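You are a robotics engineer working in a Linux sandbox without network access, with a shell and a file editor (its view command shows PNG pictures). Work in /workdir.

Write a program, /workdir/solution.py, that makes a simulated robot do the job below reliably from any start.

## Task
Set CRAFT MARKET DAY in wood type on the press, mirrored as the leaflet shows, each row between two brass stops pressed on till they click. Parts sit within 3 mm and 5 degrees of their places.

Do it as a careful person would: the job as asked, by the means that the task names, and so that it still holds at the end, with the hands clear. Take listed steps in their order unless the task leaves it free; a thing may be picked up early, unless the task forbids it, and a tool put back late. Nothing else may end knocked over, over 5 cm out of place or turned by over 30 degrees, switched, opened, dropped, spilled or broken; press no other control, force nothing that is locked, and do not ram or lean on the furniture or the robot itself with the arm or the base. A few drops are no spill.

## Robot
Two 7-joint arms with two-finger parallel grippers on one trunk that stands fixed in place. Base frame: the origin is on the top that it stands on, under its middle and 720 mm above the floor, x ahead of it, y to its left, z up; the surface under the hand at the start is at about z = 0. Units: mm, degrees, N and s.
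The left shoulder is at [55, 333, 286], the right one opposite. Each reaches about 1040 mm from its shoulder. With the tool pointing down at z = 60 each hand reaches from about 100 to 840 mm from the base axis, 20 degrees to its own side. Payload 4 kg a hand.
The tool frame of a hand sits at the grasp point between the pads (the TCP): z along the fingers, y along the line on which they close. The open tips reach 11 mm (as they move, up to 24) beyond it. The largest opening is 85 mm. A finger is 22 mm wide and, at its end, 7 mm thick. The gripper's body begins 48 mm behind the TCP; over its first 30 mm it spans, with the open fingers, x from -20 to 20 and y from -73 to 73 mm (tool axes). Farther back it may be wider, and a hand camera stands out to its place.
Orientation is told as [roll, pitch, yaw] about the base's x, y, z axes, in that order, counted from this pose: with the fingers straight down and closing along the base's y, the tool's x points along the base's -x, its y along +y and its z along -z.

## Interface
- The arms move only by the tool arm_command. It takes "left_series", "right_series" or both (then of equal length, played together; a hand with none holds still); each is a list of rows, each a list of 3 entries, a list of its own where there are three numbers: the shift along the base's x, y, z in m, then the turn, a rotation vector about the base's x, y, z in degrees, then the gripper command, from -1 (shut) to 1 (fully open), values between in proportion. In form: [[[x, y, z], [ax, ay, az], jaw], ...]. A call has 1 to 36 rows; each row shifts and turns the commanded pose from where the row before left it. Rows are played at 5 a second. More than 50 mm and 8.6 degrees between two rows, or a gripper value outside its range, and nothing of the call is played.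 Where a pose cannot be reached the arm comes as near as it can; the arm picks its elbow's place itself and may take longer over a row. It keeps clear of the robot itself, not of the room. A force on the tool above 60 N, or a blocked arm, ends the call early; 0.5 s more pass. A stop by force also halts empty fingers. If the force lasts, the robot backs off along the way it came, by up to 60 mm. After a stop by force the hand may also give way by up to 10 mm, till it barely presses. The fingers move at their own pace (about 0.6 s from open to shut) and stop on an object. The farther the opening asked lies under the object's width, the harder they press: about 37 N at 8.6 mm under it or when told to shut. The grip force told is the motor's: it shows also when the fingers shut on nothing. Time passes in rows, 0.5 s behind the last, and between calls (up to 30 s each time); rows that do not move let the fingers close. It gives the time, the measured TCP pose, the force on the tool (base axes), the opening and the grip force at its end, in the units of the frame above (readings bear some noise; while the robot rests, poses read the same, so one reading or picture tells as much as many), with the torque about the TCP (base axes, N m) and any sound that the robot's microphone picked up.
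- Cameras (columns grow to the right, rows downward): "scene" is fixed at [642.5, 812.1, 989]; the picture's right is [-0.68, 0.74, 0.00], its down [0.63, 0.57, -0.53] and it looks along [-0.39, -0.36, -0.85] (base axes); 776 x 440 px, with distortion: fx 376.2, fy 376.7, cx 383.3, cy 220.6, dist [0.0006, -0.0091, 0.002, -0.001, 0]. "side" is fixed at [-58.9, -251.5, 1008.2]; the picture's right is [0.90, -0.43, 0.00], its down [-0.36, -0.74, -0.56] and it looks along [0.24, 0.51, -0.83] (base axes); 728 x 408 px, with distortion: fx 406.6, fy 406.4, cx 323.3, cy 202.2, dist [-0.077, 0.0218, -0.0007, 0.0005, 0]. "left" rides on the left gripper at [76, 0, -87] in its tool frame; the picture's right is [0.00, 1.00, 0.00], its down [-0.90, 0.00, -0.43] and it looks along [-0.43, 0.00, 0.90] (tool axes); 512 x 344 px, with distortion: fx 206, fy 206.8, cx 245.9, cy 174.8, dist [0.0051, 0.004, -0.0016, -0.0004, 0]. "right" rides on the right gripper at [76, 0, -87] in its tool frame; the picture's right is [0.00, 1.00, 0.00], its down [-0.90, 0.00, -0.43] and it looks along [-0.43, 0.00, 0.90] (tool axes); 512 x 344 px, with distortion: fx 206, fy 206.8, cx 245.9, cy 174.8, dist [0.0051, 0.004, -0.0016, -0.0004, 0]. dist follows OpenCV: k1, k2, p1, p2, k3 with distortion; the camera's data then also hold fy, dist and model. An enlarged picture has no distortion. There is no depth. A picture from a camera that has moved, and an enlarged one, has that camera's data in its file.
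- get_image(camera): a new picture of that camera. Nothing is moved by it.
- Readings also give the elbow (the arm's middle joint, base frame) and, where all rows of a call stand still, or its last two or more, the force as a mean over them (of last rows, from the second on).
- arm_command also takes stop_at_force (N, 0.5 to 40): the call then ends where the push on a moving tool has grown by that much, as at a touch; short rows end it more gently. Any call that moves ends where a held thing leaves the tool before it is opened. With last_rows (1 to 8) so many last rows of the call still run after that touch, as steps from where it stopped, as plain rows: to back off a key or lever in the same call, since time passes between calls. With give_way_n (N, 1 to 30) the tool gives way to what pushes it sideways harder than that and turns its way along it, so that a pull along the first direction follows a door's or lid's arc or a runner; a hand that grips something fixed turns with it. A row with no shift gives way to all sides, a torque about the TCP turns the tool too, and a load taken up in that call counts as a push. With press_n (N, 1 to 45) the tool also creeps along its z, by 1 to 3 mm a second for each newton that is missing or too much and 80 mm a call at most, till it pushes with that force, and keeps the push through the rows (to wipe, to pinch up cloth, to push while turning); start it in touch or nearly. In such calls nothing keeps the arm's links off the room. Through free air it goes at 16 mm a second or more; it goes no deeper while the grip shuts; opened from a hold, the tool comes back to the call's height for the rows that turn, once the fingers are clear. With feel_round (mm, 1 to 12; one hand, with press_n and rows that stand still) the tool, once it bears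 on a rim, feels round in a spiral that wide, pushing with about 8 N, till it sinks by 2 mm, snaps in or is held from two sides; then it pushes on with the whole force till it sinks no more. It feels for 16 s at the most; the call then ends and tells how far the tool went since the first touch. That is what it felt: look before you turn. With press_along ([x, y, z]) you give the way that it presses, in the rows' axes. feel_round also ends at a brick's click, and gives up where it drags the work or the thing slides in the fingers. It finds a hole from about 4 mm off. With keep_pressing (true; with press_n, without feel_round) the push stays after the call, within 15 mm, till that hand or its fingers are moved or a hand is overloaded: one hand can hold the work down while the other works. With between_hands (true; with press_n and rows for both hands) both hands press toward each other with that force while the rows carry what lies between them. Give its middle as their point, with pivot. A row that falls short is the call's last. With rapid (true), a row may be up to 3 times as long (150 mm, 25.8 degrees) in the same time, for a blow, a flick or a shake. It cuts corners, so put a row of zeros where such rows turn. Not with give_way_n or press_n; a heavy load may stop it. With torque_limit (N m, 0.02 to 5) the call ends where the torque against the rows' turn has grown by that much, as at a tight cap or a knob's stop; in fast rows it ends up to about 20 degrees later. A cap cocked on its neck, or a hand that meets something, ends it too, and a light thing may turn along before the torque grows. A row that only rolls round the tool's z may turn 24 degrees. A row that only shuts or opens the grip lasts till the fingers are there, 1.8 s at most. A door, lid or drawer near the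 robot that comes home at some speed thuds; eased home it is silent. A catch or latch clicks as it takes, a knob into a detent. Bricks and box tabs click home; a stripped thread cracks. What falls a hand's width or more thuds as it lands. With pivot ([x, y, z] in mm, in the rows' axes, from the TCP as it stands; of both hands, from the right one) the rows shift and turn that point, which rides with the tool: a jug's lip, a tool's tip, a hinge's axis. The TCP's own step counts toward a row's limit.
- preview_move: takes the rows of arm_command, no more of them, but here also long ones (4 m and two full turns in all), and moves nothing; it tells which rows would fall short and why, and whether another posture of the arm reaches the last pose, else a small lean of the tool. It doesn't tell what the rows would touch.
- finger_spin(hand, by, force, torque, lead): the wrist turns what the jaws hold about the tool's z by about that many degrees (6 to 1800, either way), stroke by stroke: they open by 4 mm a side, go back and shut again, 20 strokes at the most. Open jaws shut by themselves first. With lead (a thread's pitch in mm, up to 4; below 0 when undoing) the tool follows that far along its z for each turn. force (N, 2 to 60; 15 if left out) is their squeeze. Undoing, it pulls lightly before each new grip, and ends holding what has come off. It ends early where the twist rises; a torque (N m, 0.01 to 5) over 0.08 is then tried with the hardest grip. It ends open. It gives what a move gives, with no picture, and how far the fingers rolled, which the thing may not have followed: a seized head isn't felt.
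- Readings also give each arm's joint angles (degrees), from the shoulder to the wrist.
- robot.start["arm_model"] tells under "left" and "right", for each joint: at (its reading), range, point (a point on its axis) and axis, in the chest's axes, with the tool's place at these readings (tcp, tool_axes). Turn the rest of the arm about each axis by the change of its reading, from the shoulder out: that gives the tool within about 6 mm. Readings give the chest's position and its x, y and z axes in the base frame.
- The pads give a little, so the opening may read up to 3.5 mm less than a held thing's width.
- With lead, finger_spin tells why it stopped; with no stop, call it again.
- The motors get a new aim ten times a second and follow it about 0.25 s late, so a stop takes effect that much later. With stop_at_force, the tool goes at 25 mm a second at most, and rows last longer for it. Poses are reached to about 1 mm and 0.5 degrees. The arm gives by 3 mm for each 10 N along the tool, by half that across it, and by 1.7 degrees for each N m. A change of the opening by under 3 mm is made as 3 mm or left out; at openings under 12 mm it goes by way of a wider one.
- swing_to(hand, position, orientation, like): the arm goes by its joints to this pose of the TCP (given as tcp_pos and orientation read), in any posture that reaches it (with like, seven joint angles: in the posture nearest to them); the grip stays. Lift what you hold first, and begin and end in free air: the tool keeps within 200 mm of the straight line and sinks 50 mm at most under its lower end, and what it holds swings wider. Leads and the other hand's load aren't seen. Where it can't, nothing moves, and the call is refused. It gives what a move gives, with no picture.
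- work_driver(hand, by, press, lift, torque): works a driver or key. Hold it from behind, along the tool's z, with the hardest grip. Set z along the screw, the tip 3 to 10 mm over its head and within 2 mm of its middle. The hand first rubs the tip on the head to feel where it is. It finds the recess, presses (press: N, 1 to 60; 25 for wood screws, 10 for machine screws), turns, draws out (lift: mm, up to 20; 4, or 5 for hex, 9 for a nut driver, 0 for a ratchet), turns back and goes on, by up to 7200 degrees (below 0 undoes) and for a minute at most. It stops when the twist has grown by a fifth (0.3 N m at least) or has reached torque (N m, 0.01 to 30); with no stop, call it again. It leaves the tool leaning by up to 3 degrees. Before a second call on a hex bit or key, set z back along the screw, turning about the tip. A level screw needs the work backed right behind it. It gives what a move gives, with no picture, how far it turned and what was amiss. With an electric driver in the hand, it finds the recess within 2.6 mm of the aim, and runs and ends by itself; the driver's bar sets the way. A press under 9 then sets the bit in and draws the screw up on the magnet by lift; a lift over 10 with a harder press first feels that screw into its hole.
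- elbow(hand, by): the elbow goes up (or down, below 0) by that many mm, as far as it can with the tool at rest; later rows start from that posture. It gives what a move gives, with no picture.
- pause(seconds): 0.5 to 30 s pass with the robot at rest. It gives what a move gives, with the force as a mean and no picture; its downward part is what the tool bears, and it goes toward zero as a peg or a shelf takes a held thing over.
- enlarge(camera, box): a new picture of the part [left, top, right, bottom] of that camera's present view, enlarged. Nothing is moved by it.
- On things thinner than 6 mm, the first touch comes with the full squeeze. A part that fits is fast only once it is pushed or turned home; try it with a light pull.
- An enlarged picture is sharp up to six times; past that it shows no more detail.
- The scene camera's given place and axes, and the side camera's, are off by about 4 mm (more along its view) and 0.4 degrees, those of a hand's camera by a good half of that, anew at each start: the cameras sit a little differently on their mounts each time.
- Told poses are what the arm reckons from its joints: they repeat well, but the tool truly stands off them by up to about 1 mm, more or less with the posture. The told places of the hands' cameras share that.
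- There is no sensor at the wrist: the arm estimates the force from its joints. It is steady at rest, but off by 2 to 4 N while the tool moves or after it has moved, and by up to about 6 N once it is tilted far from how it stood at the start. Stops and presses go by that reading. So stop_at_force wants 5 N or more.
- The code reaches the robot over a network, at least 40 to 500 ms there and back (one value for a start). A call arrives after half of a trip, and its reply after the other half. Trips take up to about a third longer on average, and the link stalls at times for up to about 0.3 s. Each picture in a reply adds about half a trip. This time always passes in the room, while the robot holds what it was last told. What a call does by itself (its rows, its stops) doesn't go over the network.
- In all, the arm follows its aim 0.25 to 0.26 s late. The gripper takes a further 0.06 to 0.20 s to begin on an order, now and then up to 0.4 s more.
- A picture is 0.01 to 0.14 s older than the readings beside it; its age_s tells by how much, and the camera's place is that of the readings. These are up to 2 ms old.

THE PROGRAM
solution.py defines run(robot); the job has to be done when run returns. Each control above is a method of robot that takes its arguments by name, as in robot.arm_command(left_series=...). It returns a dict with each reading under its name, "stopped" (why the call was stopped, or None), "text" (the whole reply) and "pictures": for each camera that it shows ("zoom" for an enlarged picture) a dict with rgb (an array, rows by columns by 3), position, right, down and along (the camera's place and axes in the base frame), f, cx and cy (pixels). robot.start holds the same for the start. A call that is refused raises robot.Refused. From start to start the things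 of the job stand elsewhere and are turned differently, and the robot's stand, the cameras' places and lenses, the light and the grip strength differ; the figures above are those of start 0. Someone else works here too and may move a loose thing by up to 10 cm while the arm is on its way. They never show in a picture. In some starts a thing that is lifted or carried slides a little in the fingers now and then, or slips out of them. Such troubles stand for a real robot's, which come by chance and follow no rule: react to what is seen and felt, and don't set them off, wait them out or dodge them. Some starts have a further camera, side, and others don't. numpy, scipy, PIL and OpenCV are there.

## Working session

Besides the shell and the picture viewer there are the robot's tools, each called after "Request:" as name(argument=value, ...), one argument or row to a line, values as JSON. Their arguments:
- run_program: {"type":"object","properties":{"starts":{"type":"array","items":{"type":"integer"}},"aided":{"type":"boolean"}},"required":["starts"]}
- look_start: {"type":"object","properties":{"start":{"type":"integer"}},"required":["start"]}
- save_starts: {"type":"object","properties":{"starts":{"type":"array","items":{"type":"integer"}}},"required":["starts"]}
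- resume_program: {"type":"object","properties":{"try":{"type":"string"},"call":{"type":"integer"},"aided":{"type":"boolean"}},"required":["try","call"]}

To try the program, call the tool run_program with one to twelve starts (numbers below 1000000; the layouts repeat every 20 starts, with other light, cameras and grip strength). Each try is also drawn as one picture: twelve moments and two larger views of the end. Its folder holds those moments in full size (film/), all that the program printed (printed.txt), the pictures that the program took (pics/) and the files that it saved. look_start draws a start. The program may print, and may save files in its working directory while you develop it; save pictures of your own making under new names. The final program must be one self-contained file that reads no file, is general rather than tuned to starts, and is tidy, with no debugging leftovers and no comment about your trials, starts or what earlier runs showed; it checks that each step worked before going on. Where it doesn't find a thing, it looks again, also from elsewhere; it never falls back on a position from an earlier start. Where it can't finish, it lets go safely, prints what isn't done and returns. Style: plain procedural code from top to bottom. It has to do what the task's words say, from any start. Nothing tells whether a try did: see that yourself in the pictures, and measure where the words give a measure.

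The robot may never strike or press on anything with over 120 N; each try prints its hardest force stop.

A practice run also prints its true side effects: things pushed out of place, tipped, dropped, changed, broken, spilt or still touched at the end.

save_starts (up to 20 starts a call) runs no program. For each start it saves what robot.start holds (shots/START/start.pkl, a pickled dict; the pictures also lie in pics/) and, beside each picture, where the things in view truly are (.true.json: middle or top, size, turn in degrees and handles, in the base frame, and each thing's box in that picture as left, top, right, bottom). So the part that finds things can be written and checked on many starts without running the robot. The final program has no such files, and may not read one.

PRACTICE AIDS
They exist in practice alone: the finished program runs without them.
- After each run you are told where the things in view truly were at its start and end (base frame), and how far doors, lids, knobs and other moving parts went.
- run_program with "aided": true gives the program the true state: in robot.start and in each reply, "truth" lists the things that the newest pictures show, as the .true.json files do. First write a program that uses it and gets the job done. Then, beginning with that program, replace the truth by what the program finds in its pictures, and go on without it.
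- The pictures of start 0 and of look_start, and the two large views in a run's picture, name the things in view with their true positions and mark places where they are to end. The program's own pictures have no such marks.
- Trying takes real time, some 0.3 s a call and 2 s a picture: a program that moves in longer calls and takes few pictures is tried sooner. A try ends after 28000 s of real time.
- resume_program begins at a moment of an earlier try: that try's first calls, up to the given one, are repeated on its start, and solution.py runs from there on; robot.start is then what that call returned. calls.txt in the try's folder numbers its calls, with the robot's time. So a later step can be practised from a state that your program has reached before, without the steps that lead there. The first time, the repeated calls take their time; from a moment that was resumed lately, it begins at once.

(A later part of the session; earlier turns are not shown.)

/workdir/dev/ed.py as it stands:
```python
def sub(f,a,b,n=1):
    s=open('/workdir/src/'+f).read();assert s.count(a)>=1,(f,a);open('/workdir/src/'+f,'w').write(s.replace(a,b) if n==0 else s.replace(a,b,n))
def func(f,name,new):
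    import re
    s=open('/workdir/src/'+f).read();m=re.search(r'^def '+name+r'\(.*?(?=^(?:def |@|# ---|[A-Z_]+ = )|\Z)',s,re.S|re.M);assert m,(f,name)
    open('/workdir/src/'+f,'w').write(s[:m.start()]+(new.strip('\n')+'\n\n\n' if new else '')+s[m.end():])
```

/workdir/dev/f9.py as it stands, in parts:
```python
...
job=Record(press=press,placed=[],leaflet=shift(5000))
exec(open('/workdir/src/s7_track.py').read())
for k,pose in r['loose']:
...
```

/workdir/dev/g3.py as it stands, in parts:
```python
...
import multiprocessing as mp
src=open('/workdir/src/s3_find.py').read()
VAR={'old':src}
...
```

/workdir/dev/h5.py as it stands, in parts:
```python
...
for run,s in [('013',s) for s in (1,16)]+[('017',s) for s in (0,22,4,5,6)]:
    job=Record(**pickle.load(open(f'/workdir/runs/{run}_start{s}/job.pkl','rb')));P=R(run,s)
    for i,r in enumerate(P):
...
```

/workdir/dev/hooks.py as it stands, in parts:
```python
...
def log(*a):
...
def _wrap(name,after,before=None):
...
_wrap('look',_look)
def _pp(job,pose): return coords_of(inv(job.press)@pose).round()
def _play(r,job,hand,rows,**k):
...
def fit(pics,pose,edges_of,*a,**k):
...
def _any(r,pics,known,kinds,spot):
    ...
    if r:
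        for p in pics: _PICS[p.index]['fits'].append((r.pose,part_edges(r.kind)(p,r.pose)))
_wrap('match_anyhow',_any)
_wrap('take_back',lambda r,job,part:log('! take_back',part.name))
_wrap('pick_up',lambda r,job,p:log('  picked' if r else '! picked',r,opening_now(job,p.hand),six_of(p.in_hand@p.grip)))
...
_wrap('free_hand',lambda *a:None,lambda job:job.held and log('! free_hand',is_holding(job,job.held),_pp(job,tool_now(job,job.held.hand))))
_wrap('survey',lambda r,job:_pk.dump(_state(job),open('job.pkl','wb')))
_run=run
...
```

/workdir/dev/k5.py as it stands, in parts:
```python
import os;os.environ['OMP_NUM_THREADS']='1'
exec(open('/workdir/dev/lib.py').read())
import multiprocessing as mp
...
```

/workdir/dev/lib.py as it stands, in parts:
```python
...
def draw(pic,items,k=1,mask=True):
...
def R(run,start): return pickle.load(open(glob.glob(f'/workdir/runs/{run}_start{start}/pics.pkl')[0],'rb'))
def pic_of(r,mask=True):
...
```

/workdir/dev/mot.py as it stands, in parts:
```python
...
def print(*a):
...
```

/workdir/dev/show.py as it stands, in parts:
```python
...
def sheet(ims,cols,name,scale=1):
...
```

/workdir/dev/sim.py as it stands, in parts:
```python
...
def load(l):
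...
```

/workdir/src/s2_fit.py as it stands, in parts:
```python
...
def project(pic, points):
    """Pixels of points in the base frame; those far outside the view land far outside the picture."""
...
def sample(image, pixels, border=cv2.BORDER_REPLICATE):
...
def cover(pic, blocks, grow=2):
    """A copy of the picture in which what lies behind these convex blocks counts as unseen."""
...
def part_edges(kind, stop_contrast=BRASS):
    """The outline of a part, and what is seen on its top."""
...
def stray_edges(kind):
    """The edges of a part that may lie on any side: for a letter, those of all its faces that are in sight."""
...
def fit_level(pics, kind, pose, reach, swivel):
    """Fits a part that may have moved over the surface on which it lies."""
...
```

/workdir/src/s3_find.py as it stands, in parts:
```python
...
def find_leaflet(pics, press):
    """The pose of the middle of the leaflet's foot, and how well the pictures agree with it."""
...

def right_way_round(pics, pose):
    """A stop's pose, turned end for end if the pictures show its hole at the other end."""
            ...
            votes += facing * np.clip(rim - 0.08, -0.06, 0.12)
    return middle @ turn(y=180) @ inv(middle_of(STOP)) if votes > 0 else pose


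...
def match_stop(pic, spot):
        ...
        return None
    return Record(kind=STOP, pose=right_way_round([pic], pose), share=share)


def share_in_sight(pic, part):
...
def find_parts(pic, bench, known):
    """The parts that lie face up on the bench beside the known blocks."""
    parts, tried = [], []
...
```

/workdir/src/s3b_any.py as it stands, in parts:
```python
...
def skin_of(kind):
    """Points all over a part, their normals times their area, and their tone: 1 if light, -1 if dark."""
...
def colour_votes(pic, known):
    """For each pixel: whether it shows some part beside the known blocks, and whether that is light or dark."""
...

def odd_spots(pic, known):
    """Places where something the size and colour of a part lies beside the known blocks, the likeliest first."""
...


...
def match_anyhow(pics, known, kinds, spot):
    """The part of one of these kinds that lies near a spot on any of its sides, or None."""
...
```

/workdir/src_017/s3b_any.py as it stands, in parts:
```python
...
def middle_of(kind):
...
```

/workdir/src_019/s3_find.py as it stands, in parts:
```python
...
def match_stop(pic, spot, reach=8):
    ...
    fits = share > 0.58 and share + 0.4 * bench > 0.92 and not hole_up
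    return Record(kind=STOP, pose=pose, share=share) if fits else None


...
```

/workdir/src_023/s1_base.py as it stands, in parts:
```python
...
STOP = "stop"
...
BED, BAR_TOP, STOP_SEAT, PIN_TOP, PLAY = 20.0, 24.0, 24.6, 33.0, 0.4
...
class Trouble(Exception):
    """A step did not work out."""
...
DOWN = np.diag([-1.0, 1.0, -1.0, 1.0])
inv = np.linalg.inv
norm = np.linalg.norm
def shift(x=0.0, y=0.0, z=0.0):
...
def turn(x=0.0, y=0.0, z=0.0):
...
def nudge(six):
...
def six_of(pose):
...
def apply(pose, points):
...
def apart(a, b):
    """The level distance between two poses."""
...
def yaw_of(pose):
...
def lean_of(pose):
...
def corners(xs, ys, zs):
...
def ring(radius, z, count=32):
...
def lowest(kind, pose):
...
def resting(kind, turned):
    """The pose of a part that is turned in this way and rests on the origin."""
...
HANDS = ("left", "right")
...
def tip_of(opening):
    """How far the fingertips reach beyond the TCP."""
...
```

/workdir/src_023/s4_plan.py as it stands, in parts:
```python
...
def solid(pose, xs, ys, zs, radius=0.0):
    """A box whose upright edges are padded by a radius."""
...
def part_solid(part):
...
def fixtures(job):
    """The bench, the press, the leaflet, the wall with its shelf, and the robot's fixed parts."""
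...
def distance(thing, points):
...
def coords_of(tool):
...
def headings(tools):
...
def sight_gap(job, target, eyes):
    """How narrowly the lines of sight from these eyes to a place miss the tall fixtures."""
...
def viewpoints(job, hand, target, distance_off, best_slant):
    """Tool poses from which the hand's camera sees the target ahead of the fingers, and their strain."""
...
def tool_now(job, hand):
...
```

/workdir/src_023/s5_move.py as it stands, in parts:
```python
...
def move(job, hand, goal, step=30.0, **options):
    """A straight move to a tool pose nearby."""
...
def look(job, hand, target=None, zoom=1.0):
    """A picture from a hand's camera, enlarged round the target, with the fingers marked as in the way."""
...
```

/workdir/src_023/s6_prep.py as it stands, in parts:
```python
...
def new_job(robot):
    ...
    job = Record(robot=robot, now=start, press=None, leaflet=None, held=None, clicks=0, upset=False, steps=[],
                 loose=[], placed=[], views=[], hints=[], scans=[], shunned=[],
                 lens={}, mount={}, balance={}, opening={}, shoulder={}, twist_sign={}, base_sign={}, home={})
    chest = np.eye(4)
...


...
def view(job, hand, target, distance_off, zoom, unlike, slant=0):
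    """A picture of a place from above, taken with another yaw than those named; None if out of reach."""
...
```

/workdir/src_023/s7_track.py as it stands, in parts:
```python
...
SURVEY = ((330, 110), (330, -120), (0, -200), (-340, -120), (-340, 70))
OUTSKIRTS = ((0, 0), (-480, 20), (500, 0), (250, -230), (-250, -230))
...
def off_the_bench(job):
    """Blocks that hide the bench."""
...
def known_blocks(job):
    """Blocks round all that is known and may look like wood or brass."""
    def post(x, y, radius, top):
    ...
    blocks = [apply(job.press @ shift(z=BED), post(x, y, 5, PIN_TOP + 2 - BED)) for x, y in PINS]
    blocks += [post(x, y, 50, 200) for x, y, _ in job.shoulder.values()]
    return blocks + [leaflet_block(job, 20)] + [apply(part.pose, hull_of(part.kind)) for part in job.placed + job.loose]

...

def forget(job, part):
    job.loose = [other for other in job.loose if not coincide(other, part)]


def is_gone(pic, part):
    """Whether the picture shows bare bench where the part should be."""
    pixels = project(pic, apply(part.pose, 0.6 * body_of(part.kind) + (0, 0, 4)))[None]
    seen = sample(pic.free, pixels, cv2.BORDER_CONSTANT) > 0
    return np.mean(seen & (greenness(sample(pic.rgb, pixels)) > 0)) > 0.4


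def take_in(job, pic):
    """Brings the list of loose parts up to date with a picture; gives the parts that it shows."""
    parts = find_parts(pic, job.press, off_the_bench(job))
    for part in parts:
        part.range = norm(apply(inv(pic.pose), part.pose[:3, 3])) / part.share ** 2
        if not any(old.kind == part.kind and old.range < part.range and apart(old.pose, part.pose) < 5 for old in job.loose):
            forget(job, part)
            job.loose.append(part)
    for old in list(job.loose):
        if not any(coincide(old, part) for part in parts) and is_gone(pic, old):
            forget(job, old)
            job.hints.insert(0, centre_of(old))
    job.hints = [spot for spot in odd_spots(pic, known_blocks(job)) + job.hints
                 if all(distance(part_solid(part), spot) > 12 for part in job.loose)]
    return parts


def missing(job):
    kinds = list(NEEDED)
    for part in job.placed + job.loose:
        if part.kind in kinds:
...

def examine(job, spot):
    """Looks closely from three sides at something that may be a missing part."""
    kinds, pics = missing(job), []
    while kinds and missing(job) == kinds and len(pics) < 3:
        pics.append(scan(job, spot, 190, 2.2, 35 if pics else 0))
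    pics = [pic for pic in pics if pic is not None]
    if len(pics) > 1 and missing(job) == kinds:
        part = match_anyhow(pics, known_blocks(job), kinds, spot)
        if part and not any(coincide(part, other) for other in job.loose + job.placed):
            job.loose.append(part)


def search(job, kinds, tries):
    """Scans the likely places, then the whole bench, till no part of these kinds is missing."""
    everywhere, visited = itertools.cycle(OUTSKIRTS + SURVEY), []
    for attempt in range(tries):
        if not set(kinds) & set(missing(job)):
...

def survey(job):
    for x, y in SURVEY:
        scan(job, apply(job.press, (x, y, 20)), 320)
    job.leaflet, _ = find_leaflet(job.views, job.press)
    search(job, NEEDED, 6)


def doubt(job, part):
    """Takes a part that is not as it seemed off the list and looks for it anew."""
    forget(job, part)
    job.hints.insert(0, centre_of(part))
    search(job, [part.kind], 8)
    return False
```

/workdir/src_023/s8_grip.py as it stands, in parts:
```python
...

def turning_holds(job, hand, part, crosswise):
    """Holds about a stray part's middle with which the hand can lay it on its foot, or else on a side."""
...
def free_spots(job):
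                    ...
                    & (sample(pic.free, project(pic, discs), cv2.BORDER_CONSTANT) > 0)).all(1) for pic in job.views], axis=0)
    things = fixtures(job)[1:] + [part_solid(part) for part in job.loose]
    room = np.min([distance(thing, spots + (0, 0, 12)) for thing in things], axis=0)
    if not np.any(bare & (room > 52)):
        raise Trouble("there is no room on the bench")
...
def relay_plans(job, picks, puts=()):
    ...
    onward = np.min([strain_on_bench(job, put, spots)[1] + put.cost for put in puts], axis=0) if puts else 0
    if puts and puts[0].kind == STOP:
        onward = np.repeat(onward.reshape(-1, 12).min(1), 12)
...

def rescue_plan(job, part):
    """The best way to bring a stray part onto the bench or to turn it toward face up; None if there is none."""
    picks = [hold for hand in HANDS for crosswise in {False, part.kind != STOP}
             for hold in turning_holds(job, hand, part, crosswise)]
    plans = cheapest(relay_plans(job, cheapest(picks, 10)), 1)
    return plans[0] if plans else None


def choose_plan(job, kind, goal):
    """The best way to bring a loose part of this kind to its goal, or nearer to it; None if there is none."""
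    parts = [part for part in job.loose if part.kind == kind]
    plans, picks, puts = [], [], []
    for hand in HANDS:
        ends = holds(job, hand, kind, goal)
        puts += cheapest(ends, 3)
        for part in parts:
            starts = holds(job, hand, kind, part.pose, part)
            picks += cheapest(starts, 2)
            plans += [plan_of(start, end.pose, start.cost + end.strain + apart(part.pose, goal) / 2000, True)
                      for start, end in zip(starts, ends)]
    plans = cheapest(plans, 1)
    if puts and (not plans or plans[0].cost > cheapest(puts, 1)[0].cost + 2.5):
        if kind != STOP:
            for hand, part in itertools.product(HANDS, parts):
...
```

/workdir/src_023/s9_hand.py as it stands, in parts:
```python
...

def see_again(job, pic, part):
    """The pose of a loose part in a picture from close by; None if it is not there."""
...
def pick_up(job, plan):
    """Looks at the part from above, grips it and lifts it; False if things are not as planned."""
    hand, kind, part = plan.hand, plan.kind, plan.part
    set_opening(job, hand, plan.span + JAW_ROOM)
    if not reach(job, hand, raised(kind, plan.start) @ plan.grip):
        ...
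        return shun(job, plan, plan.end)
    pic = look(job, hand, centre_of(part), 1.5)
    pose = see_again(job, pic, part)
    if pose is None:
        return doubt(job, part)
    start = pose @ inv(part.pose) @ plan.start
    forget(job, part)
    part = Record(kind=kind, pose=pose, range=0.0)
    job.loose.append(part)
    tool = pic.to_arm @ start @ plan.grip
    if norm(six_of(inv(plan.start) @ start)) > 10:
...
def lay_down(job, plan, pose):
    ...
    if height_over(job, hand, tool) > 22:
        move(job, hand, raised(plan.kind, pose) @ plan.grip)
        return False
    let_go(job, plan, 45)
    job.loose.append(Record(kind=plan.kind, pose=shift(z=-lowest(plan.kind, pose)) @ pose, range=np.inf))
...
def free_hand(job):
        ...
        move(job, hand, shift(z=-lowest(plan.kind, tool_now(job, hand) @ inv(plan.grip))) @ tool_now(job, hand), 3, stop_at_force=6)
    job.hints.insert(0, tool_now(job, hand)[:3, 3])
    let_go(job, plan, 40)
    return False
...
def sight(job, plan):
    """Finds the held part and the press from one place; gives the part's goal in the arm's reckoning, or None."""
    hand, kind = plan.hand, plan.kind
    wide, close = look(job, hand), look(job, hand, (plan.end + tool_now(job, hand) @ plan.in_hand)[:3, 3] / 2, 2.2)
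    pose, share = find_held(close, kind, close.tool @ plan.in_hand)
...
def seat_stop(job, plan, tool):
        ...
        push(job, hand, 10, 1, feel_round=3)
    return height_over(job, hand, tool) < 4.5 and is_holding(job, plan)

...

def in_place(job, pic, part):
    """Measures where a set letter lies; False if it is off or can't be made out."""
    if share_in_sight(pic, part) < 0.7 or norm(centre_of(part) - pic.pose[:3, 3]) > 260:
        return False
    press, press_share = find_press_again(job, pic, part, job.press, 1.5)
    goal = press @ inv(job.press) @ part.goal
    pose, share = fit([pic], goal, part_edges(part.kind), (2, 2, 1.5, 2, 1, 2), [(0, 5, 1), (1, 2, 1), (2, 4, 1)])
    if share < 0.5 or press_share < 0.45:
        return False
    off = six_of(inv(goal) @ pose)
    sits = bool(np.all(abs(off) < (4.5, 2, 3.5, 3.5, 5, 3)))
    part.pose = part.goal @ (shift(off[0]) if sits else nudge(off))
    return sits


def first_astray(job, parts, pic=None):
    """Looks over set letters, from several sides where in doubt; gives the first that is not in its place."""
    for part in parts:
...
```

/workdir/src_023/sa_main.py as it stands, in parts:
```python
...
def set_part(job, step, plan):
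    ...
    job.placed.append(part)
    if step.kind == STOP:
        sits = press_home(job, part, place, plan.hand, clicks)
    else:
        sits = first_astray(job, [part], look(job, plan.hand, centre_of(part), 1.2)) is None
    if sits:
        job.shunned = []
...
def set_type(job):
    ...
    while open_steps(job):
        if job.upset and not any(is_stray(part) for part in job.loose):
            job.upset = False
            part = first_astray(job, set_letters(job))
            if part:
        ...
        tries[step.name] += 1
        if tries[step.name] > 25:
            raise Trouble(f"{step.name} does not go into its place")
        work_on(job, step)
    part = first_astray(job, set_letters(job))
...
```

View /workdir/dev/a.png

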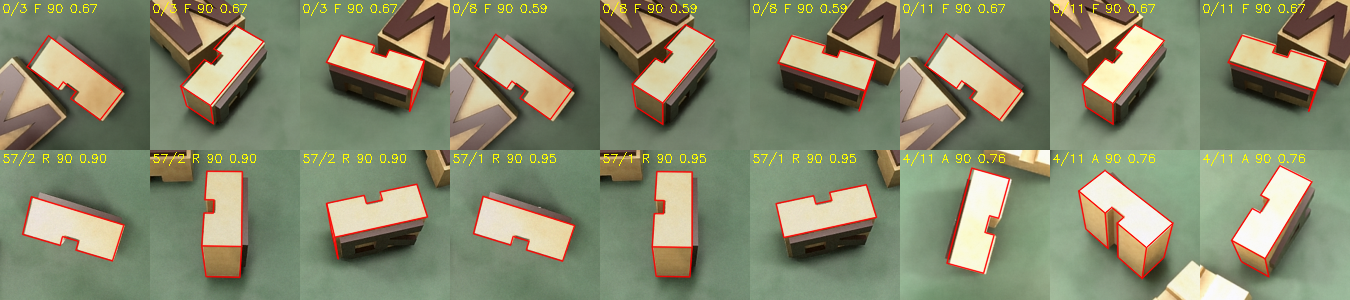

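```bash
cd /workdir && cat > /tmp/e5.py <<'E'
import sys;sys.path.insert(0,'/workdir/dev')
from ed import *
# ---- stops
sub('s3_find.py','''def right_way_round(pics, pose):''','''def end_for_end(pose):
    return pose @ middle_of(STOP) @ turn(y=180) @ inv(middle_of(STOP))


def turned_like(pose, earlier):
    """Of the poses in which a stop has the same outline, the one nearest to an earlier pose."""
    pose = pose if pose[:3, 2] @ earlier[:3, 2] > 0 else end_for_end(pose)
    return pose @ turn(z=yaw_of(inv(pose) @ earlier))


def right_way_round(pics, pose):''')
sub('s3_find.py','return middle @ turn(y=180) @ inv(middle_of(STOP)) if votes > 0 else pose','return end_for_end(pose) if votes > 0 else pose')
sub('s3_find.py','return Record(kind=STOP, pose=right_way_round([pic], pose), share=share)','return Record(kind=STOP, pose=pose, share=share)')
sub('s3_find.py','"""The parts that lie face up on the bench beside the known blocks."""','"""The stops and the face-up letters that lie on the bench beside the known blocks."""')
func('s3b_any.py','odd_spots','''
def odd_spots(pic, known, off_bench):
    """Places where something the size and colour of a part lies beside the known blocks."""
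    x, y = np.meshgrid(np.arange(-450, 1000, 2.0), np.arange(-1000, 1000, 2.0))
    places = np.stack([x, y, 0 * x + 22], axis=-1)
    # White may be wood in strong light, but on the press it is mostly steel.
    warm = colour_votes(pic, known)[..., 0] > np.where(cover(pic, off_bench).free, 0.2, 0.3)
    plan = sample(np.float32(warm), project(pic, places), cv2.BORDER_CONSTANT)
    round_it = (25 * cv2.blur(plan, (75, 75)) - 9 * cv2.blur(plan, (45, 45))) / 16
    score = 0.7 * cv2.GaussianBlur(plan, (0, 0), 3) + 0.5 * cv2.GaussianBlur(plan, (0, 0), 7) - 3 * round_it
    peaks = (score == cv2.dilate(score, np.ones((31, 31)))) & (score > 0.35)
    return list(places[peaks & (norm(places - pic.pose[:3, 3], axis=-1) < 450)])
''')
# ---- tracking
sub('s6_prep.py','hints=[], scans=[], shunned=[],','hints=[], scans=[], shunned=[], last_seen={},')
func('s7_track.py','forget','''
def forget(job, part):
    job.loose = [other for other in job.loose if not coincide(other, part)]


def lose(job, part):
    forget(job, part)
    job.last_seen[part.kind] = centre_of(part)
''')
func('s7_track.py','take_in','''
def take_in(job, pic):
    """Brings the lists of loose parts and of odd spots up to date with a picture; gives the parts that it shows."""
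    parts = find_parts(pic, job.press, off_the_bench(job))
    for part in parts:
        part.range = norm(apply(inv(pic.pose), part.pose[:3, 3])) / part.share ** 2
        earlier = [old for old in job.loose if old.kind == part.kind and coincide(old, part)]
        if part.kind == STOP:
            part.pose = right_way_round([pic], turned_like(part.pose, earlier[0].pose) if earlier else part.pose)
        if not any(old.range < part.range and norm(centre_of(old) - centre_of(part)) < 5 for old in earlier):
            forget(job, part)
            job.loose.append(part)
    for old in list(job.loose):
        if not any(coincide(old, part) for part in parts) and is_gone(pic, old):
            lose(job, old)
    unseen = [spot for spot in job.hints if not in_sight(job, pic, spot)]
    job.hints = [spot for spot in odd_spots(pic, known_blocks(job), off_the_bench(job)) + unseen
                 if all(distance(part_solid(part), spot) > 6 for part in job.loose)]
    return parts
''')
sub('s7_track.py','def take_in(job, pic):','''def in_sight(job, pic, spot):
    seen = sample(pic.free, project(pic, spot + ring(20, 0, 8))[None], cv2.BORDER_CONSTANT)
    return seen.all() and norm(spot - pic.pose[:3, 3]) < 400 and sight_gap(job, spot, pic.pose[:3, 3]) > 20


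def take_in(job, pic):''')
func('s7_track.py','scan','''
def best_view(job, target, distance_off, zoom, unlike, slant):
    """A picture of a place from the hand that gets there more easily; None if neither does."""
    costs = {hand: viewpoints(job, hand, target, distance_off, slant)[1].min()
             + norm(target - job.shoulder[hand]) / 400 for hand in HANDS}
    for hand in sorted(HANDS, key=costs.get):
        pic = view(job, hand, target, distance_off, zoom, unlike, slant)
        if pic is not None:
            return pic
    return None


def scan(job, target, distance_off, zoom=1.3, slant=0):
    """Looks at a place from a side from which it has not been scanned lately."""
    unlike = [yaw for place, yaw in job.scans if norm(place - target) < 90][-3:]
    pic = best_view(job, target, distance_off, zoom, unlike, slant)
    if pic is not None:
        job.scans.append((target, headings(pic.tool)))
        job.views.append(pic)
        take_in(job, pic)
    return pic
''')
func('s7_track.py','examine','''
def examine(job, spot):
    """Looks closely from three sides at something that may be a missing part."""
    kinds, pics = missing(job), []
    for slant in (0, 35, 35):
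        pics.append(scan(job, spot, 190, 2.2, slant))
        if not slant:
            spot = min((hint for hint in job.hints if norm(hint - spot) < 45), key=lambda hint: norm(hint - spot), default=None)
        if spot is None or missing(job) != kinds:
            return
    pics = [pic for pic in pics if pic is not None]
    part = match_anyhow(pics, known_blocks(job), kinds, spot) if len(pics) > 1 else None
    if part and not any(coincide(part, other) for other in job.loose + job.placed):
        job.loose.append(part)
        job.hints = [hint for hint in job.hints if distance(part_solid(part), hint) > 20]
''')
func('s7_track.py','search','''
def search(job, kind, tries):
    """Looks for a missing part where it was last seen, at odd spots from there outward, and all over the bench."""
    near = np.r_[job.last_seen.get(kind, job.press[:3, 3])[:2], 20]
    places = sorted((apply(job.press, (x, y, 20)) for x, y in SURVEY + OUTSKIRTS), key=lambda place: norm(place - near))
    places, visited = itertools.cycle([near, near] + places), []
    for attempt in range(tries):
        if kind not in missing(job):
            return
        costs = [norm(hint - near) + 300 * sum(norm(hint - place) < 40 for place in visited) for hint in job.hints]
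        if attempt % 3 == 0 or min(costs, default=np.inf) > 150 + 40 * attempt:
            scan(job, next(places), 280)
        else:
            visited.append(job.hints[np.argmin(costs)])
            examine(job, visited[-1])
''')
func('s7_track.py','survey','''
def survey(job):
    for x, y in SURVEY:
        scan(job, apply(job.press, (x, y, 20)), 320)


def search_all(job, tries):
    for kind in sorted(set(missing(job))):
        search(job, kind, tries)


def see_again(job, pic, part):
    """Measures a loose part anew in a picture from close by; None if it is not there."""
    if sight_gap(job, centre_of(part), pic.pose[:3, 3]) < 10:
        return part
    found = [other for other in take_in(job, pic) if coincide(other, part)]
    if not found:
        pose, share = fit_level([pic], part.kind, part.pose, 6, 5)
        pose = right_way_round([pic], pose) if part.kind == STOP else pose
        found = [Record(kind=part.kind, pose=pose)] if share > 0.5 else []
    if not found or found[0].kind != part.kind:
        return None
    forget(job, part)
    job.loose.append(Record(kind=part.kind, pose=found[0].pose, range=0.0))
    return job.loose[-1]


def look_at_end(job, part):
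    """Finds out at which end a lying stop has its hole."""
    across = math.degrees(math.atan2(part.pose[0, 2], -part.pose[1, 2]))
    pic = best_view(job, centre_of(part), 190, 2.2, [across, across + 180], 45)
    if pic is not None and see_again(job, pic, part) is None:
        doubt(job, part)
''')
func('s7_track.py','doubt','''
def doubt(job, part):
    """Takes a part that is not as it seemed off the list and looks for it anew."""
    lose(job, part)
    search(job, part.kind, 12)
    return False
''')
# ---- grips
func('s8_grip.py','turning_holds','''
def middle_grip(kind, crosswise, turned, depth):
    """A tool pose in a part's frame, turned about its middle, with the fingertips this far beyond the middle."""
    return middle_of(kind) @ turned @ DOWN @ shift(z=depth - tip_of(span_of(kind, crosswise)))


def rolled(crosswise, angle):
    """A part's turn about the line on which the fingers close."""
    return turn(x=angle) if crosswise else turn(y=angle)


def turning_holds(job, hand, part, crosswise):
    """Holds of a stray part with which the hand can lay it down, by the angle that it then still lacks to face up."""
    kind, span = part.kind, span_of(part.kind, crosswise)
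    depths = (4, 2, 0, -2) if kind == STOP else (7, 4, 1, -2)
    choices = list(itertools.product((0,) if kind == STOP else (0, 180), range(0, 360, 5), range(len(depths))))
    grips = np.array([middle_grip(kind, crosswise, turn(z=90 * crosswise + side) @ turn(y=angle), depths[k])
                      for side, angle, k in choices])
    poses = lookalikes(kind, part.pose)
    tools = poses[:, None] @ grips
    costs = 3 * (1 + tools[..., 2, 2]) + 6 * tools[..., 2, 1] ** 2 + [0.4 * k for _, _, k in choices]
    fair = (tools[..., 2, 2] < -0.55) & (abs(tools[..., 2, 1]) < 0.65)
    costs[fair] += grip_strain(job, hand, kind, part.pose, tools[fair], span, part)
    costs[~fair] = np.inf
    found = {}
    for angle in (0, 90, -90):
        rest = shift(z=3) @ resting(kind, rolled(crosswise, angle))
        ends = rest @ grips
        tips = ends[:, 2, 3] + tip_of(span) * ends[:, 2, 2] - 11 * abs(ends[:, 2, 0])
        clear = (ends[:, 2, 2] < -0.55) & (tips > 2)
        total = np.where(clear, costs.min(0) + 3 * (1 + ends[:, 2, 2]) + (6 + crosswise) * (angle != 0), np.inf)
        found[angle] = [Record(hand=hand, kind=kind, part=part, span=span, grip=grips[k], rest=rest, cost=total[k],
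                               pose=poses[costs[:, k].argmin()]) for k in np.argsort(total)[:9:3]]
    return found


def righting_holds(pick, crosswise, angle):
    """The holds with which a part that has been laid on a side can then be turned face up."""
    grips = [middle_grip(pick.kind, crosswise, rolled(crosswise, -np.sign(angle) * tilt) @ turn(z=90 * crosswise + side), 2)
             for side in (0, 180) for tilt in (37, 53)]
    return [Record(**{**vars(pick), "hand": hand, "grip": grip, "cost": 0}) for hand in HANDS for grip in grips]
''')
sub('s8_grip.py','''    things = fixtures(job)[1:] + [part_solid(part) for part in job.loose]
''','''    things = fixtures(job)[1:] + [part_solid(part) for part in job.loose]
    things += [solid(shift(x, y), (0, 0), (0, 0), (0, 30), 20) for x, y, _ in job.hints]
''')
sub('s8_grip.py','if puts and puts[0].kind == STOP:','if puts and puts[0].kind == STOP and lean_of(puts[0].rest) < 45:')
func('s8_grip.py','rescue_plan','''
def rescue_plan(job, part):
    """The best way to bring a stray part onto the bench or to turn it toward face up; None if there is none."""
    plans = []
    for crosswise in {False, part.kind != STOP}:
        options = [turning_holds(job, hand, part, crosswise) for hand in HANDS]
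        for angle in (0, 90, -90):
            picks = cheapest([hold for holds_by_angle in options for hold in holds_by_angle[angle]], 4)
            if picks and picks[0].cost < min((plan.cost for plan in plans), default=np.inf):
                plans += relay_plans(job, picks, righting_holds(picks[0], crosswise, angle) if angle else ())
    return min(cheapest(plans, 1), default=None)


def clearing_plan(job, stray):
    """A way to take a loose part away from beside a stray one that the fingers can't get at; None if there is none."""
    near = [part for part in job.loose if not is_stray(part) and apart(part.pose, stray.pose) < 85]
    for part in sorted(near, key=lambda part: apart(part.pose, stray.pose)):
        picks = [hold for hand in HANDS for crosswise in {False, part.kind != STOP}
                 for hold in holds(job, hand, part.kind, part.pose, part, crosswise)]
        for plan in cheapest(relay_plans(job, cheapest(picks, 4)), 1):
            return plan
    return None
''')
# ---- hand
func('s9_hand.py','see_again','')
sub('s9_hand.py','''    pose = see_again(job, pic, part)
    if pose is None:
        return doubt(job, part)
    start = pose @ inv(part.pose) @ plan.start
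    forget(job, part)
    part = Record(kind=kind, pose=pose, range=0.0)
    job.loose.append(part)
''','''    part = see_again(job, pic, plan.part)
    if part is None:
        return doubt(job, plan.part)
    start = part.pose @ inv(plan.part.pose) @ plan.start
''')
sub('s9_hand.py','''    hand, kind, part = plan.hand, plan.kind, plan.part
    set_opening''','''    hand, kind = plan.hand, plan.kind
    set_opening''')
sub('s9_hand.py','pic = look(job, hand, centre_of(part), 1.5)','pic = look(job, hand, centre_of(plan.part), 1.5)')
sub('s9_hand.py','    job.hints.insert(0, tool_now(job, hand)[:3, 3])\n','    job.last_seen[plan.kind] = tool_now(job, hand)[:3, 3]\n')
sub('s9_hand.py','''        move(job, hand, raised(plan.kind, pose) @ plan.grip)
        return False
    let_go''','''        job.hints.append(pose[:3, 3])
        move(job, hand, raised(plan.kind, pose) @ plan.grip)
        return False
    let_go''')
sub('s9_hand.py','    return height_over(job, hand, tool) < 4.5 and is_holding(job, plan)','    return height_over(job, hand, tool) < 4.5 and apart(tool_now(job, hand), tool) < 5 and is_holding(job, plan)')
func('s9_hand.py','in_place','''
def in_place(job, pic, part):
    """Measures where a set part lies; False if it is off or can't be made out."""
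    if share_in_sight(pic, part) < 0.7 or norm(centre_of(part) - pic.pose[:3, 3]) > 260:
        return False
    press, press_share = find_press_again(job, pic, part, job.press, 1.5)
    goal = press @ inv(job.press) @ part.goal
    spread = (2, 2, 1, 1, 1, 0.01) if part.kind == STOP else (2, 2, 1.5, 2, 1, 2)
    pose, share = fit([pic], goal, part_edges(part.kind), spread, [(0, 5, 1), (1, 2, 1), (2, 4, 1)])
    if share < 0.5 or press_share < 0.45:
        return False
    off = six_of(inv(goal) @ pose)
    sits = bool(np.all(abs(off) < ((3, 3, 5, 6, 6, 1) if part.kind == STOP else (4.5, 2, 3.5, 3.5, 5, 3))))
    part.pose = part.goal @ (shift(off[0] * (part.kind != STOP)) if sits else nudge(off))
    return sits
''')
sub('s9_hand.py','Looks over set letters, from','Looks over set parts, from')
# ---- main
sub('sa_main.py','''    if step.kind == STOP:
        sits = press_home(job, part, place, plan.hand, clicks)
    else:
        sits = first_astray(job, [part], look(job, plan.hand, centre_of(part), 1.2)) is None
    if sits:''','''    sits = first_astray(job, [part], look(job, plan.hand, centre_of(part), 1.2)) is None
    if sits and (step.kind != STOP or press_home(job, part, place, plan.hand, clicks)):''')
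func('sa_main.py','work_on','''
def strays_of(job):
    return [part for part in job.loose if is_stray(part)]


def next_plan(job, step):
    """Stray parts are put right first; then the step's part is set, or laid down for a better grip."""
    for part in strays_of(job):
        if part.kind == STOP and abs(lean_of(part.pose) - 90) < 45:
            look_at_end(job, part)
    if all(part.kind != step.kind for part in job.loose):
        search(job, step.kind, 30)
    for plan_for, part in itertools.product((rescue_plan, clearing_plan), strays_of(job)[::-1]):
        plan = plan_for(job, part)
        if plan is not None:
            return plan
    return choose_plan(job, step.kind, step.goal)


def work_on(job, step):
    plan = next_plan(job, step)
    if plan is None:
        raise Trouble("a part that is needed can't be found or reached")
    if not pick_up(job, plan):
        return
    if plan.final:
        set_part(job, step, plan)
    elif not lay_down(job, plan, plan.end):
        shun(job, plan, plan.end)
    if not free_hand(job):
        job.upset = True
        search(job, plan.kind, 20)
''')
sub('sa_main.py','''    survey(job)
''','''    survey(job)
    job.leaflet, _ = find_leaflet(job.views, job.press)
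    search_all(job, 8)
''')
sub('sa_main.py','''        if job.upset and not any(is_stray(part) for part in job.loose):
            job.upset = False
''','''        if job.upset and not strays_of(job):
            job.upset = False
            search_all(job, 4)
''')
sub('sa_main.py','''        if tries[step.name] > 25:
            raise Trouble(f"{step.name} does not go into its place")
''','''        if tries[step.name] > 40:
            raise Trouble(f"{step.name} does not go into its place")
        if tries[step.name] % 10 == 0:
            survey(job)
            search_all(job, 8)
''')
sub('s8_grip.py','parts = [part for part in job.loose if part.kind == kind]','parts = [part for part in job.loose if part.kind == kind and not is_stray(part)]')
sub('s8_grip.py','''    return plans[0] if plans else None
''','''    return min(plans, default=None)
''')
E
python3 /tmp/e5.py; sed -i "s/_wrap('survey',lambda r,job/_wrap('get_ready',lambda r,job/; s/part_edges(r.kind)(p,r.pose)/stray_edges(r.kind)(p,r.pose)/" dev/hooks.py
python3 - <<'E'
s=open('/workdir/dev/hooks.py').read()
s=s.replace("def _pp(job,pose): return coords_of(inv(job.press)@pose).round()","import warnings;warnings.simplefilter('ignore')\ndef _pp(job,pose): return coords_of(inv(job.press)@pose).round()")
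s=s.replace("_wrap('take_back'","""def _again(r,job,pic,part):
    log('  again' if r else '! again',part.kind,r and six_of(inv(part.pose)@r.pose))
    if r: _PICS[pic.index]['fits'].append((r.pose,stray_edges(r.kind)(pic,r.pose)))
_wrap('see_again',_again)
_wrap('clearing_plan',lambda r,job,p:log('! clearing',r and r.kind))
_wrap('examine',lambda *a:None,lambda job,spot:log('! examine',apply(inv(job.press),spot)[:2].round()))
_wrap('take_back'""")
open('/workdir/dev/hooks.py','w').write(s)
E
cat > dev/k7.py <<'E'
# hints in wide pictures
exec(open('/workdir/dev/lib.py').read())
ims=[]
for run,s,i in eval(sys.argv[1]):
    r=R(run,s)[i];pic=pic_of(r);J=pickle.load(open(f'runs/{run}_start{s}/job.pkl','rb'))
    job=Record(press=r['press'],leaflet=r['leaflet'],shoulder=J['shoulder'],placed=[Record(kind=k,pose=p) for k,p in r['placed']],loose=[Record(kind=k,pose=p,range=0) for k,p in r['loose']],hints=[],last_seen={})
    t=time.time();take_in(job,pic);im=draw(pic,[],mask=False);print(run,s,i,missing(job),[apply(inv(job.press),h)[:2].round().tolist() for h in job.hints],round(time.time()-t,1))
    for h in job.hints: cv2.circle(im,tuple(np.int32(project(pic,h))),14,(255,0,255),2)
    cv2.putText(im,f'{s}/{i}',(5,20),0,.6,(255,255,0),2);ims.append(cv2.resize(im,(400,270),interpolation=cv2.INTER_AREA))
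sheet(ims,3,'dev/a.png')
E
grep -n "DROP" runs/023_start[046]/log.txt | cut -c1-100; python3 dev/k7.py "[('023',4,64),('023',4,67),('023',4,143),('023',4,164),('023',4,48),('023',0,84),('023',1,30),('023',1,12),('023',4,8)]"
```

```text
runs/023_start0/log.txt:184:[ 404.6  328 p34] !DROP stop [ 157.   54.  100. -150.  -28.    0.]
runs/023_start0/log.txt:353:[ 627.5  540 p58] !DROP C [ 55.  66. 106.   0. -35.   0.]
runs/023_start0/log.txt:445:[ 756.7  660 p68] !DROP R [165.  61. 101.  -0. -22.   0.]
runs/023_start0/log.txt:530:[ 839.8  737 p79] !DROP F [332. -20. 110. 125.  44.   1.]
runs/023_start4/log.txt:32:[ 119.4   85 p12] !DROP stop [204.   6. 102.  45. -17.   0.]
runs/023_start4/log.txt:180:[ 538.7  442 p43] !DROP stop [166.  -5. 105. -30. -15.  -0.]
runs/023_start4/log.txt:208:[ 620.3  522 p48] !DROP C [-65.  -9. 103.   0.  41.   0.]
runs/023_start4/log.txt:275:[ 762.6  666 p64] !DROP A [ -23.   69.   98. -180.   29.    0.]
runs/023_start4/log.txt:676:[1434.0 1264 p164] !DROP F [ 76.  38. 102. 180. -19.  -0.]
runs/023_start6/log.txt:41:[ 142.1  100 p14] !DROP stop [ 99.  69. 100.  -0. -25.   0.]
runs/023_start6/log.txt:106:[ 305.0  237 p27] !DROP stop [163. -74. 108. 179. -48.   0.]
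023 4 64 ['A'] [[90.0, 248.0], [-7.0, 57.0], [-128.0, 249.0]] 0.2
023 4 67 ['A'] [[-148.0, 533.0]] 0.3
023 4 143 ['A'] [[355.0, 33.0]] 0.4
023 4 164 ['F', 'A'] [[77.0, -24.0], [-8.0, 269.0]] 0.3
023 4 48 ['C'] [[-113.0, -29.0]] 0.2
023 0 84 ['F'] [[381.0, -64.0]] 0.6
023 1 30 ['stop', 'stop'] [[302.0, -189.0], [85.0, -20.0], [61.0, 32.0]] 0.7
023 1 12 ['stop'] [[144.0, 290.0], [61.0, 30.0]] 0.6
023 4 8 ['stop', 'T', 'A', 'K', 'T', 'A'] [[-7.0, -105.0], [-201.0, -1.0], [-269.0, -87.0]] 0.6
```

View /workdir/dev/a.png

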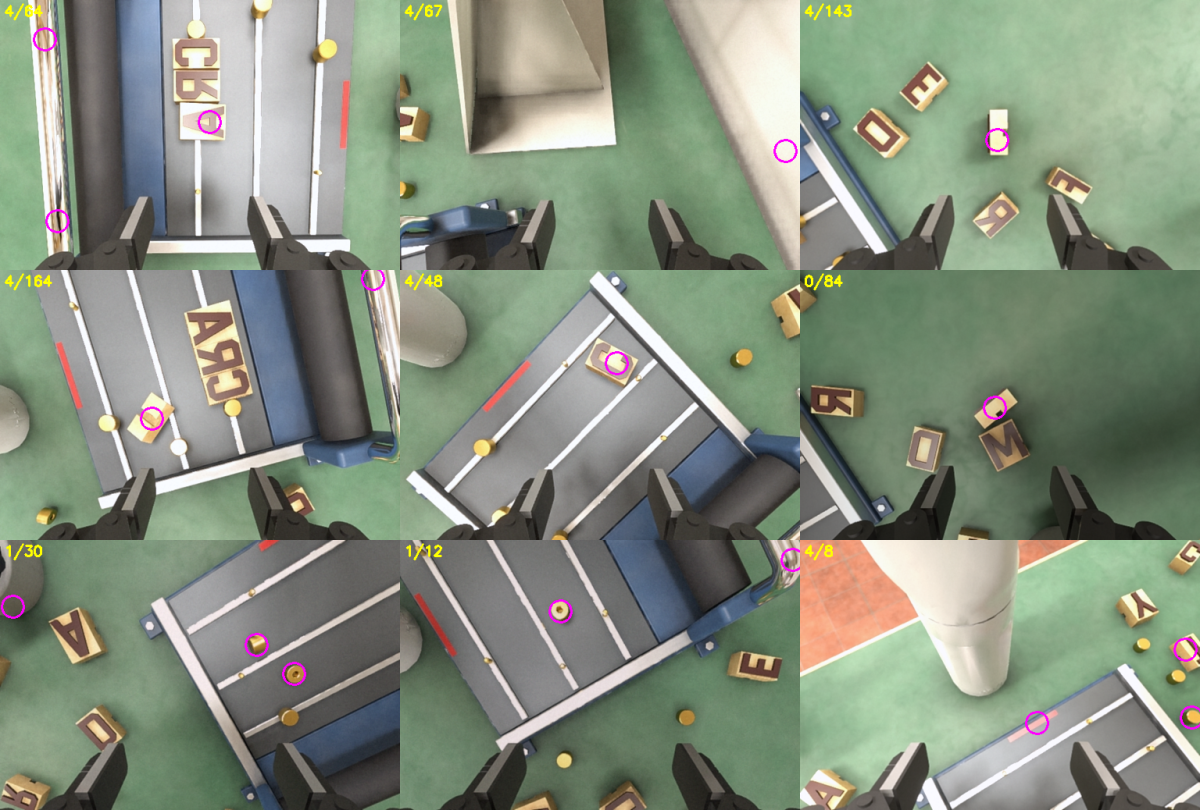

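```bash
cd /workdir && python3 - <<'E'
import sys;sys.path.insert(0,'/workdir/dev')
from ed import *
sub('s7_track.py','''    blocks += [post(x, y, 50, 200) for x, y, _ in job.shoulder.values()]
''','''    blocks += [apply(job.press, corners((-167, 167), (160, 184), (120, 146))),
               apply(job.press, corners((-41, 41), (-112, -103), (BED,)))]
    blocks += [post(x, y, 50, 200) for x, y, _ in job.shoulder.values()]
''')
E
cat > dev/k8.py <<'E'
# chains of rescue plans for random stray poses
import os;os.environ['OMP_NUM_THREADS']='1'
exec(open('/workdir/dev/lib.py').read())
import multiprocessing as mp
cv2.setNumThreads(1)
def load(run,s):
    job=Record(**pickle.load(open(f'runs/{run}_start{s}/job.pkl','rb')));P=R(run,s)
    job.views=[pic_of(r) for r in P[:11]];job.hints=[];job.steps=steps_of(job);return job
def work(a):
    run,s,seed=a;job=load(run,s);rng=np.random.default_rng(seed);out=[];loose0=list(job.loose)
    for trial in range(int(sys.argv[1])):
        n=rng.integers(0,20);job.loose=list(loose0);job.placed=[]
        for k,st in enumerate(job.steps[:n+1]):
            part=[p for p in job.loose if p.kind==st.kind][0];job.loose=[p for p in job.loose if p is not part]
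            if k<n: job.placed.append(Record(**vars(st),pose=st.goal))
        kind=st.kind
        side=[turn(y=90),turn(y=180),turn()][rng.integers(3)] if kind==STOP else [turn(),turn(y=90),turn(y=-90),turn(y=180),turn(x=90)][rng.integers(5)]
        for _ in range(200):
            u=min(rng.uniform(0,1.5),1);p=part.pose[:2,3]*(1-u)+u*st.goal[:2,3]+rng.normal(size=2)*(45 if kind==STOP else 20)
            q=apply(inv(job.press),(*p,0));z=20 if abs(q[0])<172 and -118<q[1]<215 else 0
            pose=shift(*p,z)@turn(z=rng.uniform(0,360))@resting(kind,side)
            pts=apply(pose,skin_of(kind)[0])
            if z and min(distance(t,pts).min() for t in fixtures(job)[1:])<-.6: pose=shift(z=4)@pose;pts=pts+(0,0,4)
            if min(distance(t,pts).min() for t in fixtures(job)[1:]+[part_solid(o) for o in job.loose+job.placed])>-.6: break
        cur=Record(kind=kind,pose=pose,range=0);job.loose.append(cur);chain=[];t=time.time()
        while is_stray(cur) and len(chain)<5:
            plan=rescue_plan(job,cur) or clearing_plan(job,cur)
            if plan is None: chain.append('NONE');break
            new=Record(kind=plan.kind,pose=shift(z=-lowest(plan.kind,plan.end))@plan.end,range=0)
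            job.loose=[o for o in job.loose if o is not plan.part]+[new]
            chain.append(f"{'' if plan.part is cur else 'clear '}{plan.hand[0]}{plan.cost:.0f}>{lean_of(new.pose):.0f}")
            if plan.part is cur: cur=new
        out.append(f"{s} n{n} {kind} lean{lean_of(pose):.0f} {apply(inv(job.press),centre_of(Record(kind=kind,pose=pose))).round().astype(int).tolist()} yaw{yaw_of(inv(job.press)@pose):.0f} {chain} {time.time()-t:.0f}s")
    return out
if __name__=='__main__':
    for o in mp.Pool(2).imap(work,[('023',0,1),('023',1,2),('023',6,3),('022',58,4),('022',56,5),('018',53,6)]): print('\n'.join(o),flush=True)
E
time python3 dev/k8.py 12
```

```text
0 n9 A lean90 [-443, 3, 20] yaw-151 ['l6>0'] 0s
0 n9 A lean180 [-229, 13, 12] yaw55 ['l11>90', 'l5>0'] 3s
0 n18 stop lean90 [-194, -8, 10] yaw132 ['l7>0'] 0s
0 n8 M lean180 [85, -14, 36] yaw-147 ['r10>90', 'r4>0'] 2s
0 n11 K lean90 [-83, -17, 42] yaw25 ['l5>0'] 1s
0 n1 stop lean0 [84, -37, 27] yaw159 ['r3>0'] 1s
0 n9 A lean0 [-255, 2, 11] yaw-11 [] 0s
0 n8 M lean90 [59, 5, 49] yaw52 ['l6>0'] 0s
0 n15 A lean90 [-56, -49, 44] yaw61 ['l12>90', 'l5>0'] 2s
0 n19 stop lean0 [-103, -92, 27] yaw7 ['l4>0'] 1s
0 n17 stop lean90 [-120, 112, 30] yaw149 ['l10>90', 'l6>0'] 5s
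0 n2 stop lean180 [104, 53, 27] yaw53 ['r13>90', 'r6>0'] 4s
1 n16 Y lean90 [-53, -79, 44] yaw-171 ['NONE'] 0s
1 n4 R lean180 [28, 44, 36] yaw-149 ['r12>90', 'r4>0'] 2s
1 n8 M lean90 [307, -104, 23] yaw-52 ['l8>90', 'l4>0'] 2s
1 n3 C lean0 [-323, -190, 11] yaw-108 [] 0s
1 n10 R lean90 [1, 5, 40] yaw0 ['l8>0'] 1s
1 n1 stop lean180 [183, 4, 7] yaw-8 ['l14>90', 'r7>0'] 3s
1 n2 stop lean0 [106, -51, 27] yaw64 ['r2>0'] 1s
1 n5 A lean180 [261, -142, 12] yaw-152 ['r12>90', 'r4>0'] 2s
1 n10 R lean0 [374, 76, 11] yaw-155 [] 0s
1 n4 R lean0 [217, 26, 11] yaw93 [] 0s
1 n17 stop lean90 [-136, -106, 30] yaw-49 ['r14>90', 'l6>0'] 2s
1 n0 stop lean90 [60, 113, 30] yaw165 ['r10>90', 'r6>0'] 2s
6 n16 Y lean0 [-75, -153, 11] yaw-6 [] 0s
6 n0 stop lean90 [68, 54, 30] yaw-37 ['r7>0'] 1s
6 n13 T lean180 [-195, 21, 12] yaw17 ['r11>90', 'r4>0'] 2s
6 n2 stop lean90 [-19, -48, 30] yaw8 ['r8>0'] 2s
6 n9 A lean0 [-336, 3, 11] yaw-3 [] 0s
6 n5 A lean180 [221, -127, 12] yaw83 ['r12>90', 'r4>0'] 3s
6 n7 T lean0 [-308, -7, 11] yaw160 [] 0s
6 n14 D lean90 [25, -57, 42] yaw167 ['l13>90', 'r5>0'] 2s
6 n14 D lean90 [111, -68, 42] yaw135 ['r5>0'] 1s
6 n18 stop lean180 [-73, -59, 27] yaw-155 ['NONE'] 1s
6 n13 T lean90 [-117, 24, 38] yaw-121 ['l9>90', 'r4>0'] 2s
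6 n16 Y lean180 [-132, -188, 12] yaw-174 ['r11>90', 'r5>0'] 3s
58 n14 D lean90 [50, -59, 49] yaw39 ['r5>0'] 0s
58 n5 A lean90 [-8, 104, 40] yaw16 ['NONE'] 0s
58 n6 F lean90 [102, 41, 45] yaw174 ['r11>90', 'l4>0'] 2s
58 n18 stop lean180 [-86, -45, 27] yaw-14 ['l14>90', 'l6>0'] 3s
58 n2 stop lean0 [37, -93, 27] yaw149 ['r2>0'] 1s
58 n6 F lean90 [-65, 79, 36] yaw-38 ['r8>90', 'r5>0'] 2s
58 n8 M lean90 [62, -3, 47] yaw135 ['r4>0'] 1s
58 n2 stop lean0 [107, -104, 27] yaw44 ['r2>0'] 1s
58 n6 F lean90 [-53, 65, 36] yaw-75 ['NONE'] 0s
58 n4 R lean90 [389, 110, 16] yaw143 ['l9>90', 'l5>0'] 2s
58 n14 D lean90 [25, -84, 42] yaw-93 ['r5>0'] 0s
58 n18 stop lean0 [-100, -176, 7] yaw175 [] 0s
56 n13 T lean90 [-97, 25, 45] yaw-23 ['r10>90', 'l5>0'] 2s
56 n5 A lean90 [-18, 55, 49] yaw-13 ['r5>0'] 1s
56 n19 stop lean90 [-119, -57, 30] yaw49 ['l6>0'] 0s
56 n18 stop lean180 [-134, -47, 27] yaw-21 ['l12>90', 'l6>0'] 5s
56 n13 T lean90 [-100, 21, 45] yaw-7 ['r10>90', 'l5>0'] 2s
56 n12 E lean90 [119, 103, 45] yaw-29 ['r5>0'] 0s
56 n7 T lean180 [-318, 11, 12] yaw146 ['l12>90', 'l4>0'] 2s
56 n6 F lean0 [213, -59, 11] yaw-142 [] 0s
56 n19 stop lean0 [121, -162, 7] yaw-179 [] 0s
56 n15 A lean0 [82, -109, 31] yaw-59 ['r2>0'] 1s
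56 n0 stop lean0 [182, 73, 7] yaw0 [] 0s
56 n4 R lean180 [205, -46, 12] yaw-63 ['clear r3>0', 'clear l4>0', 'NONE'] 2s
53 n8 M lean90 [218, -104, 23] yaw-27 ['r5>0'] 0s
53 n15 A lean90 [-342, 74, 20] yaw13 ['l8>90', 'l5>0'] 2s
53 n3 C lean0 [-344, -38, 11] yaw-44 [] 0s
53 n15 A lean0 [-312, 36, 11] yaw-112 [] 0s
53 n2 stop lean180 [139, -108, 27] yaw73 ['r14>90', 'r7>0'] 4s
53 n13 T lean90 [-199, -42, 14] yaw42 ['NONE'] 0s
53 n16 Y lean90 [-88, -116, 45] yaw18 ['l10>90', 'r5>0'] 2s
53 n17 stop lean0 [-85, -50, 27] yaw-75 ['l6>0'] 1s
53 n4 R lean90 [24, 79, 49] yaw166 ['r10>90', 'r5>0'] 2s
53 n6 F lean90 [31, 13, 36] yaw77 ['r8>90', 'r5>0'] 2s
53 n9 A lean0 [24, -5, 35] yaw-72 ['r2>0'] 1s
53 n2 stop lean0 [62, -95, 27] yaw44 ['r2>0'] 1s
real	0m46.156s
user	1m27.336s
sys	0m0.959s
```

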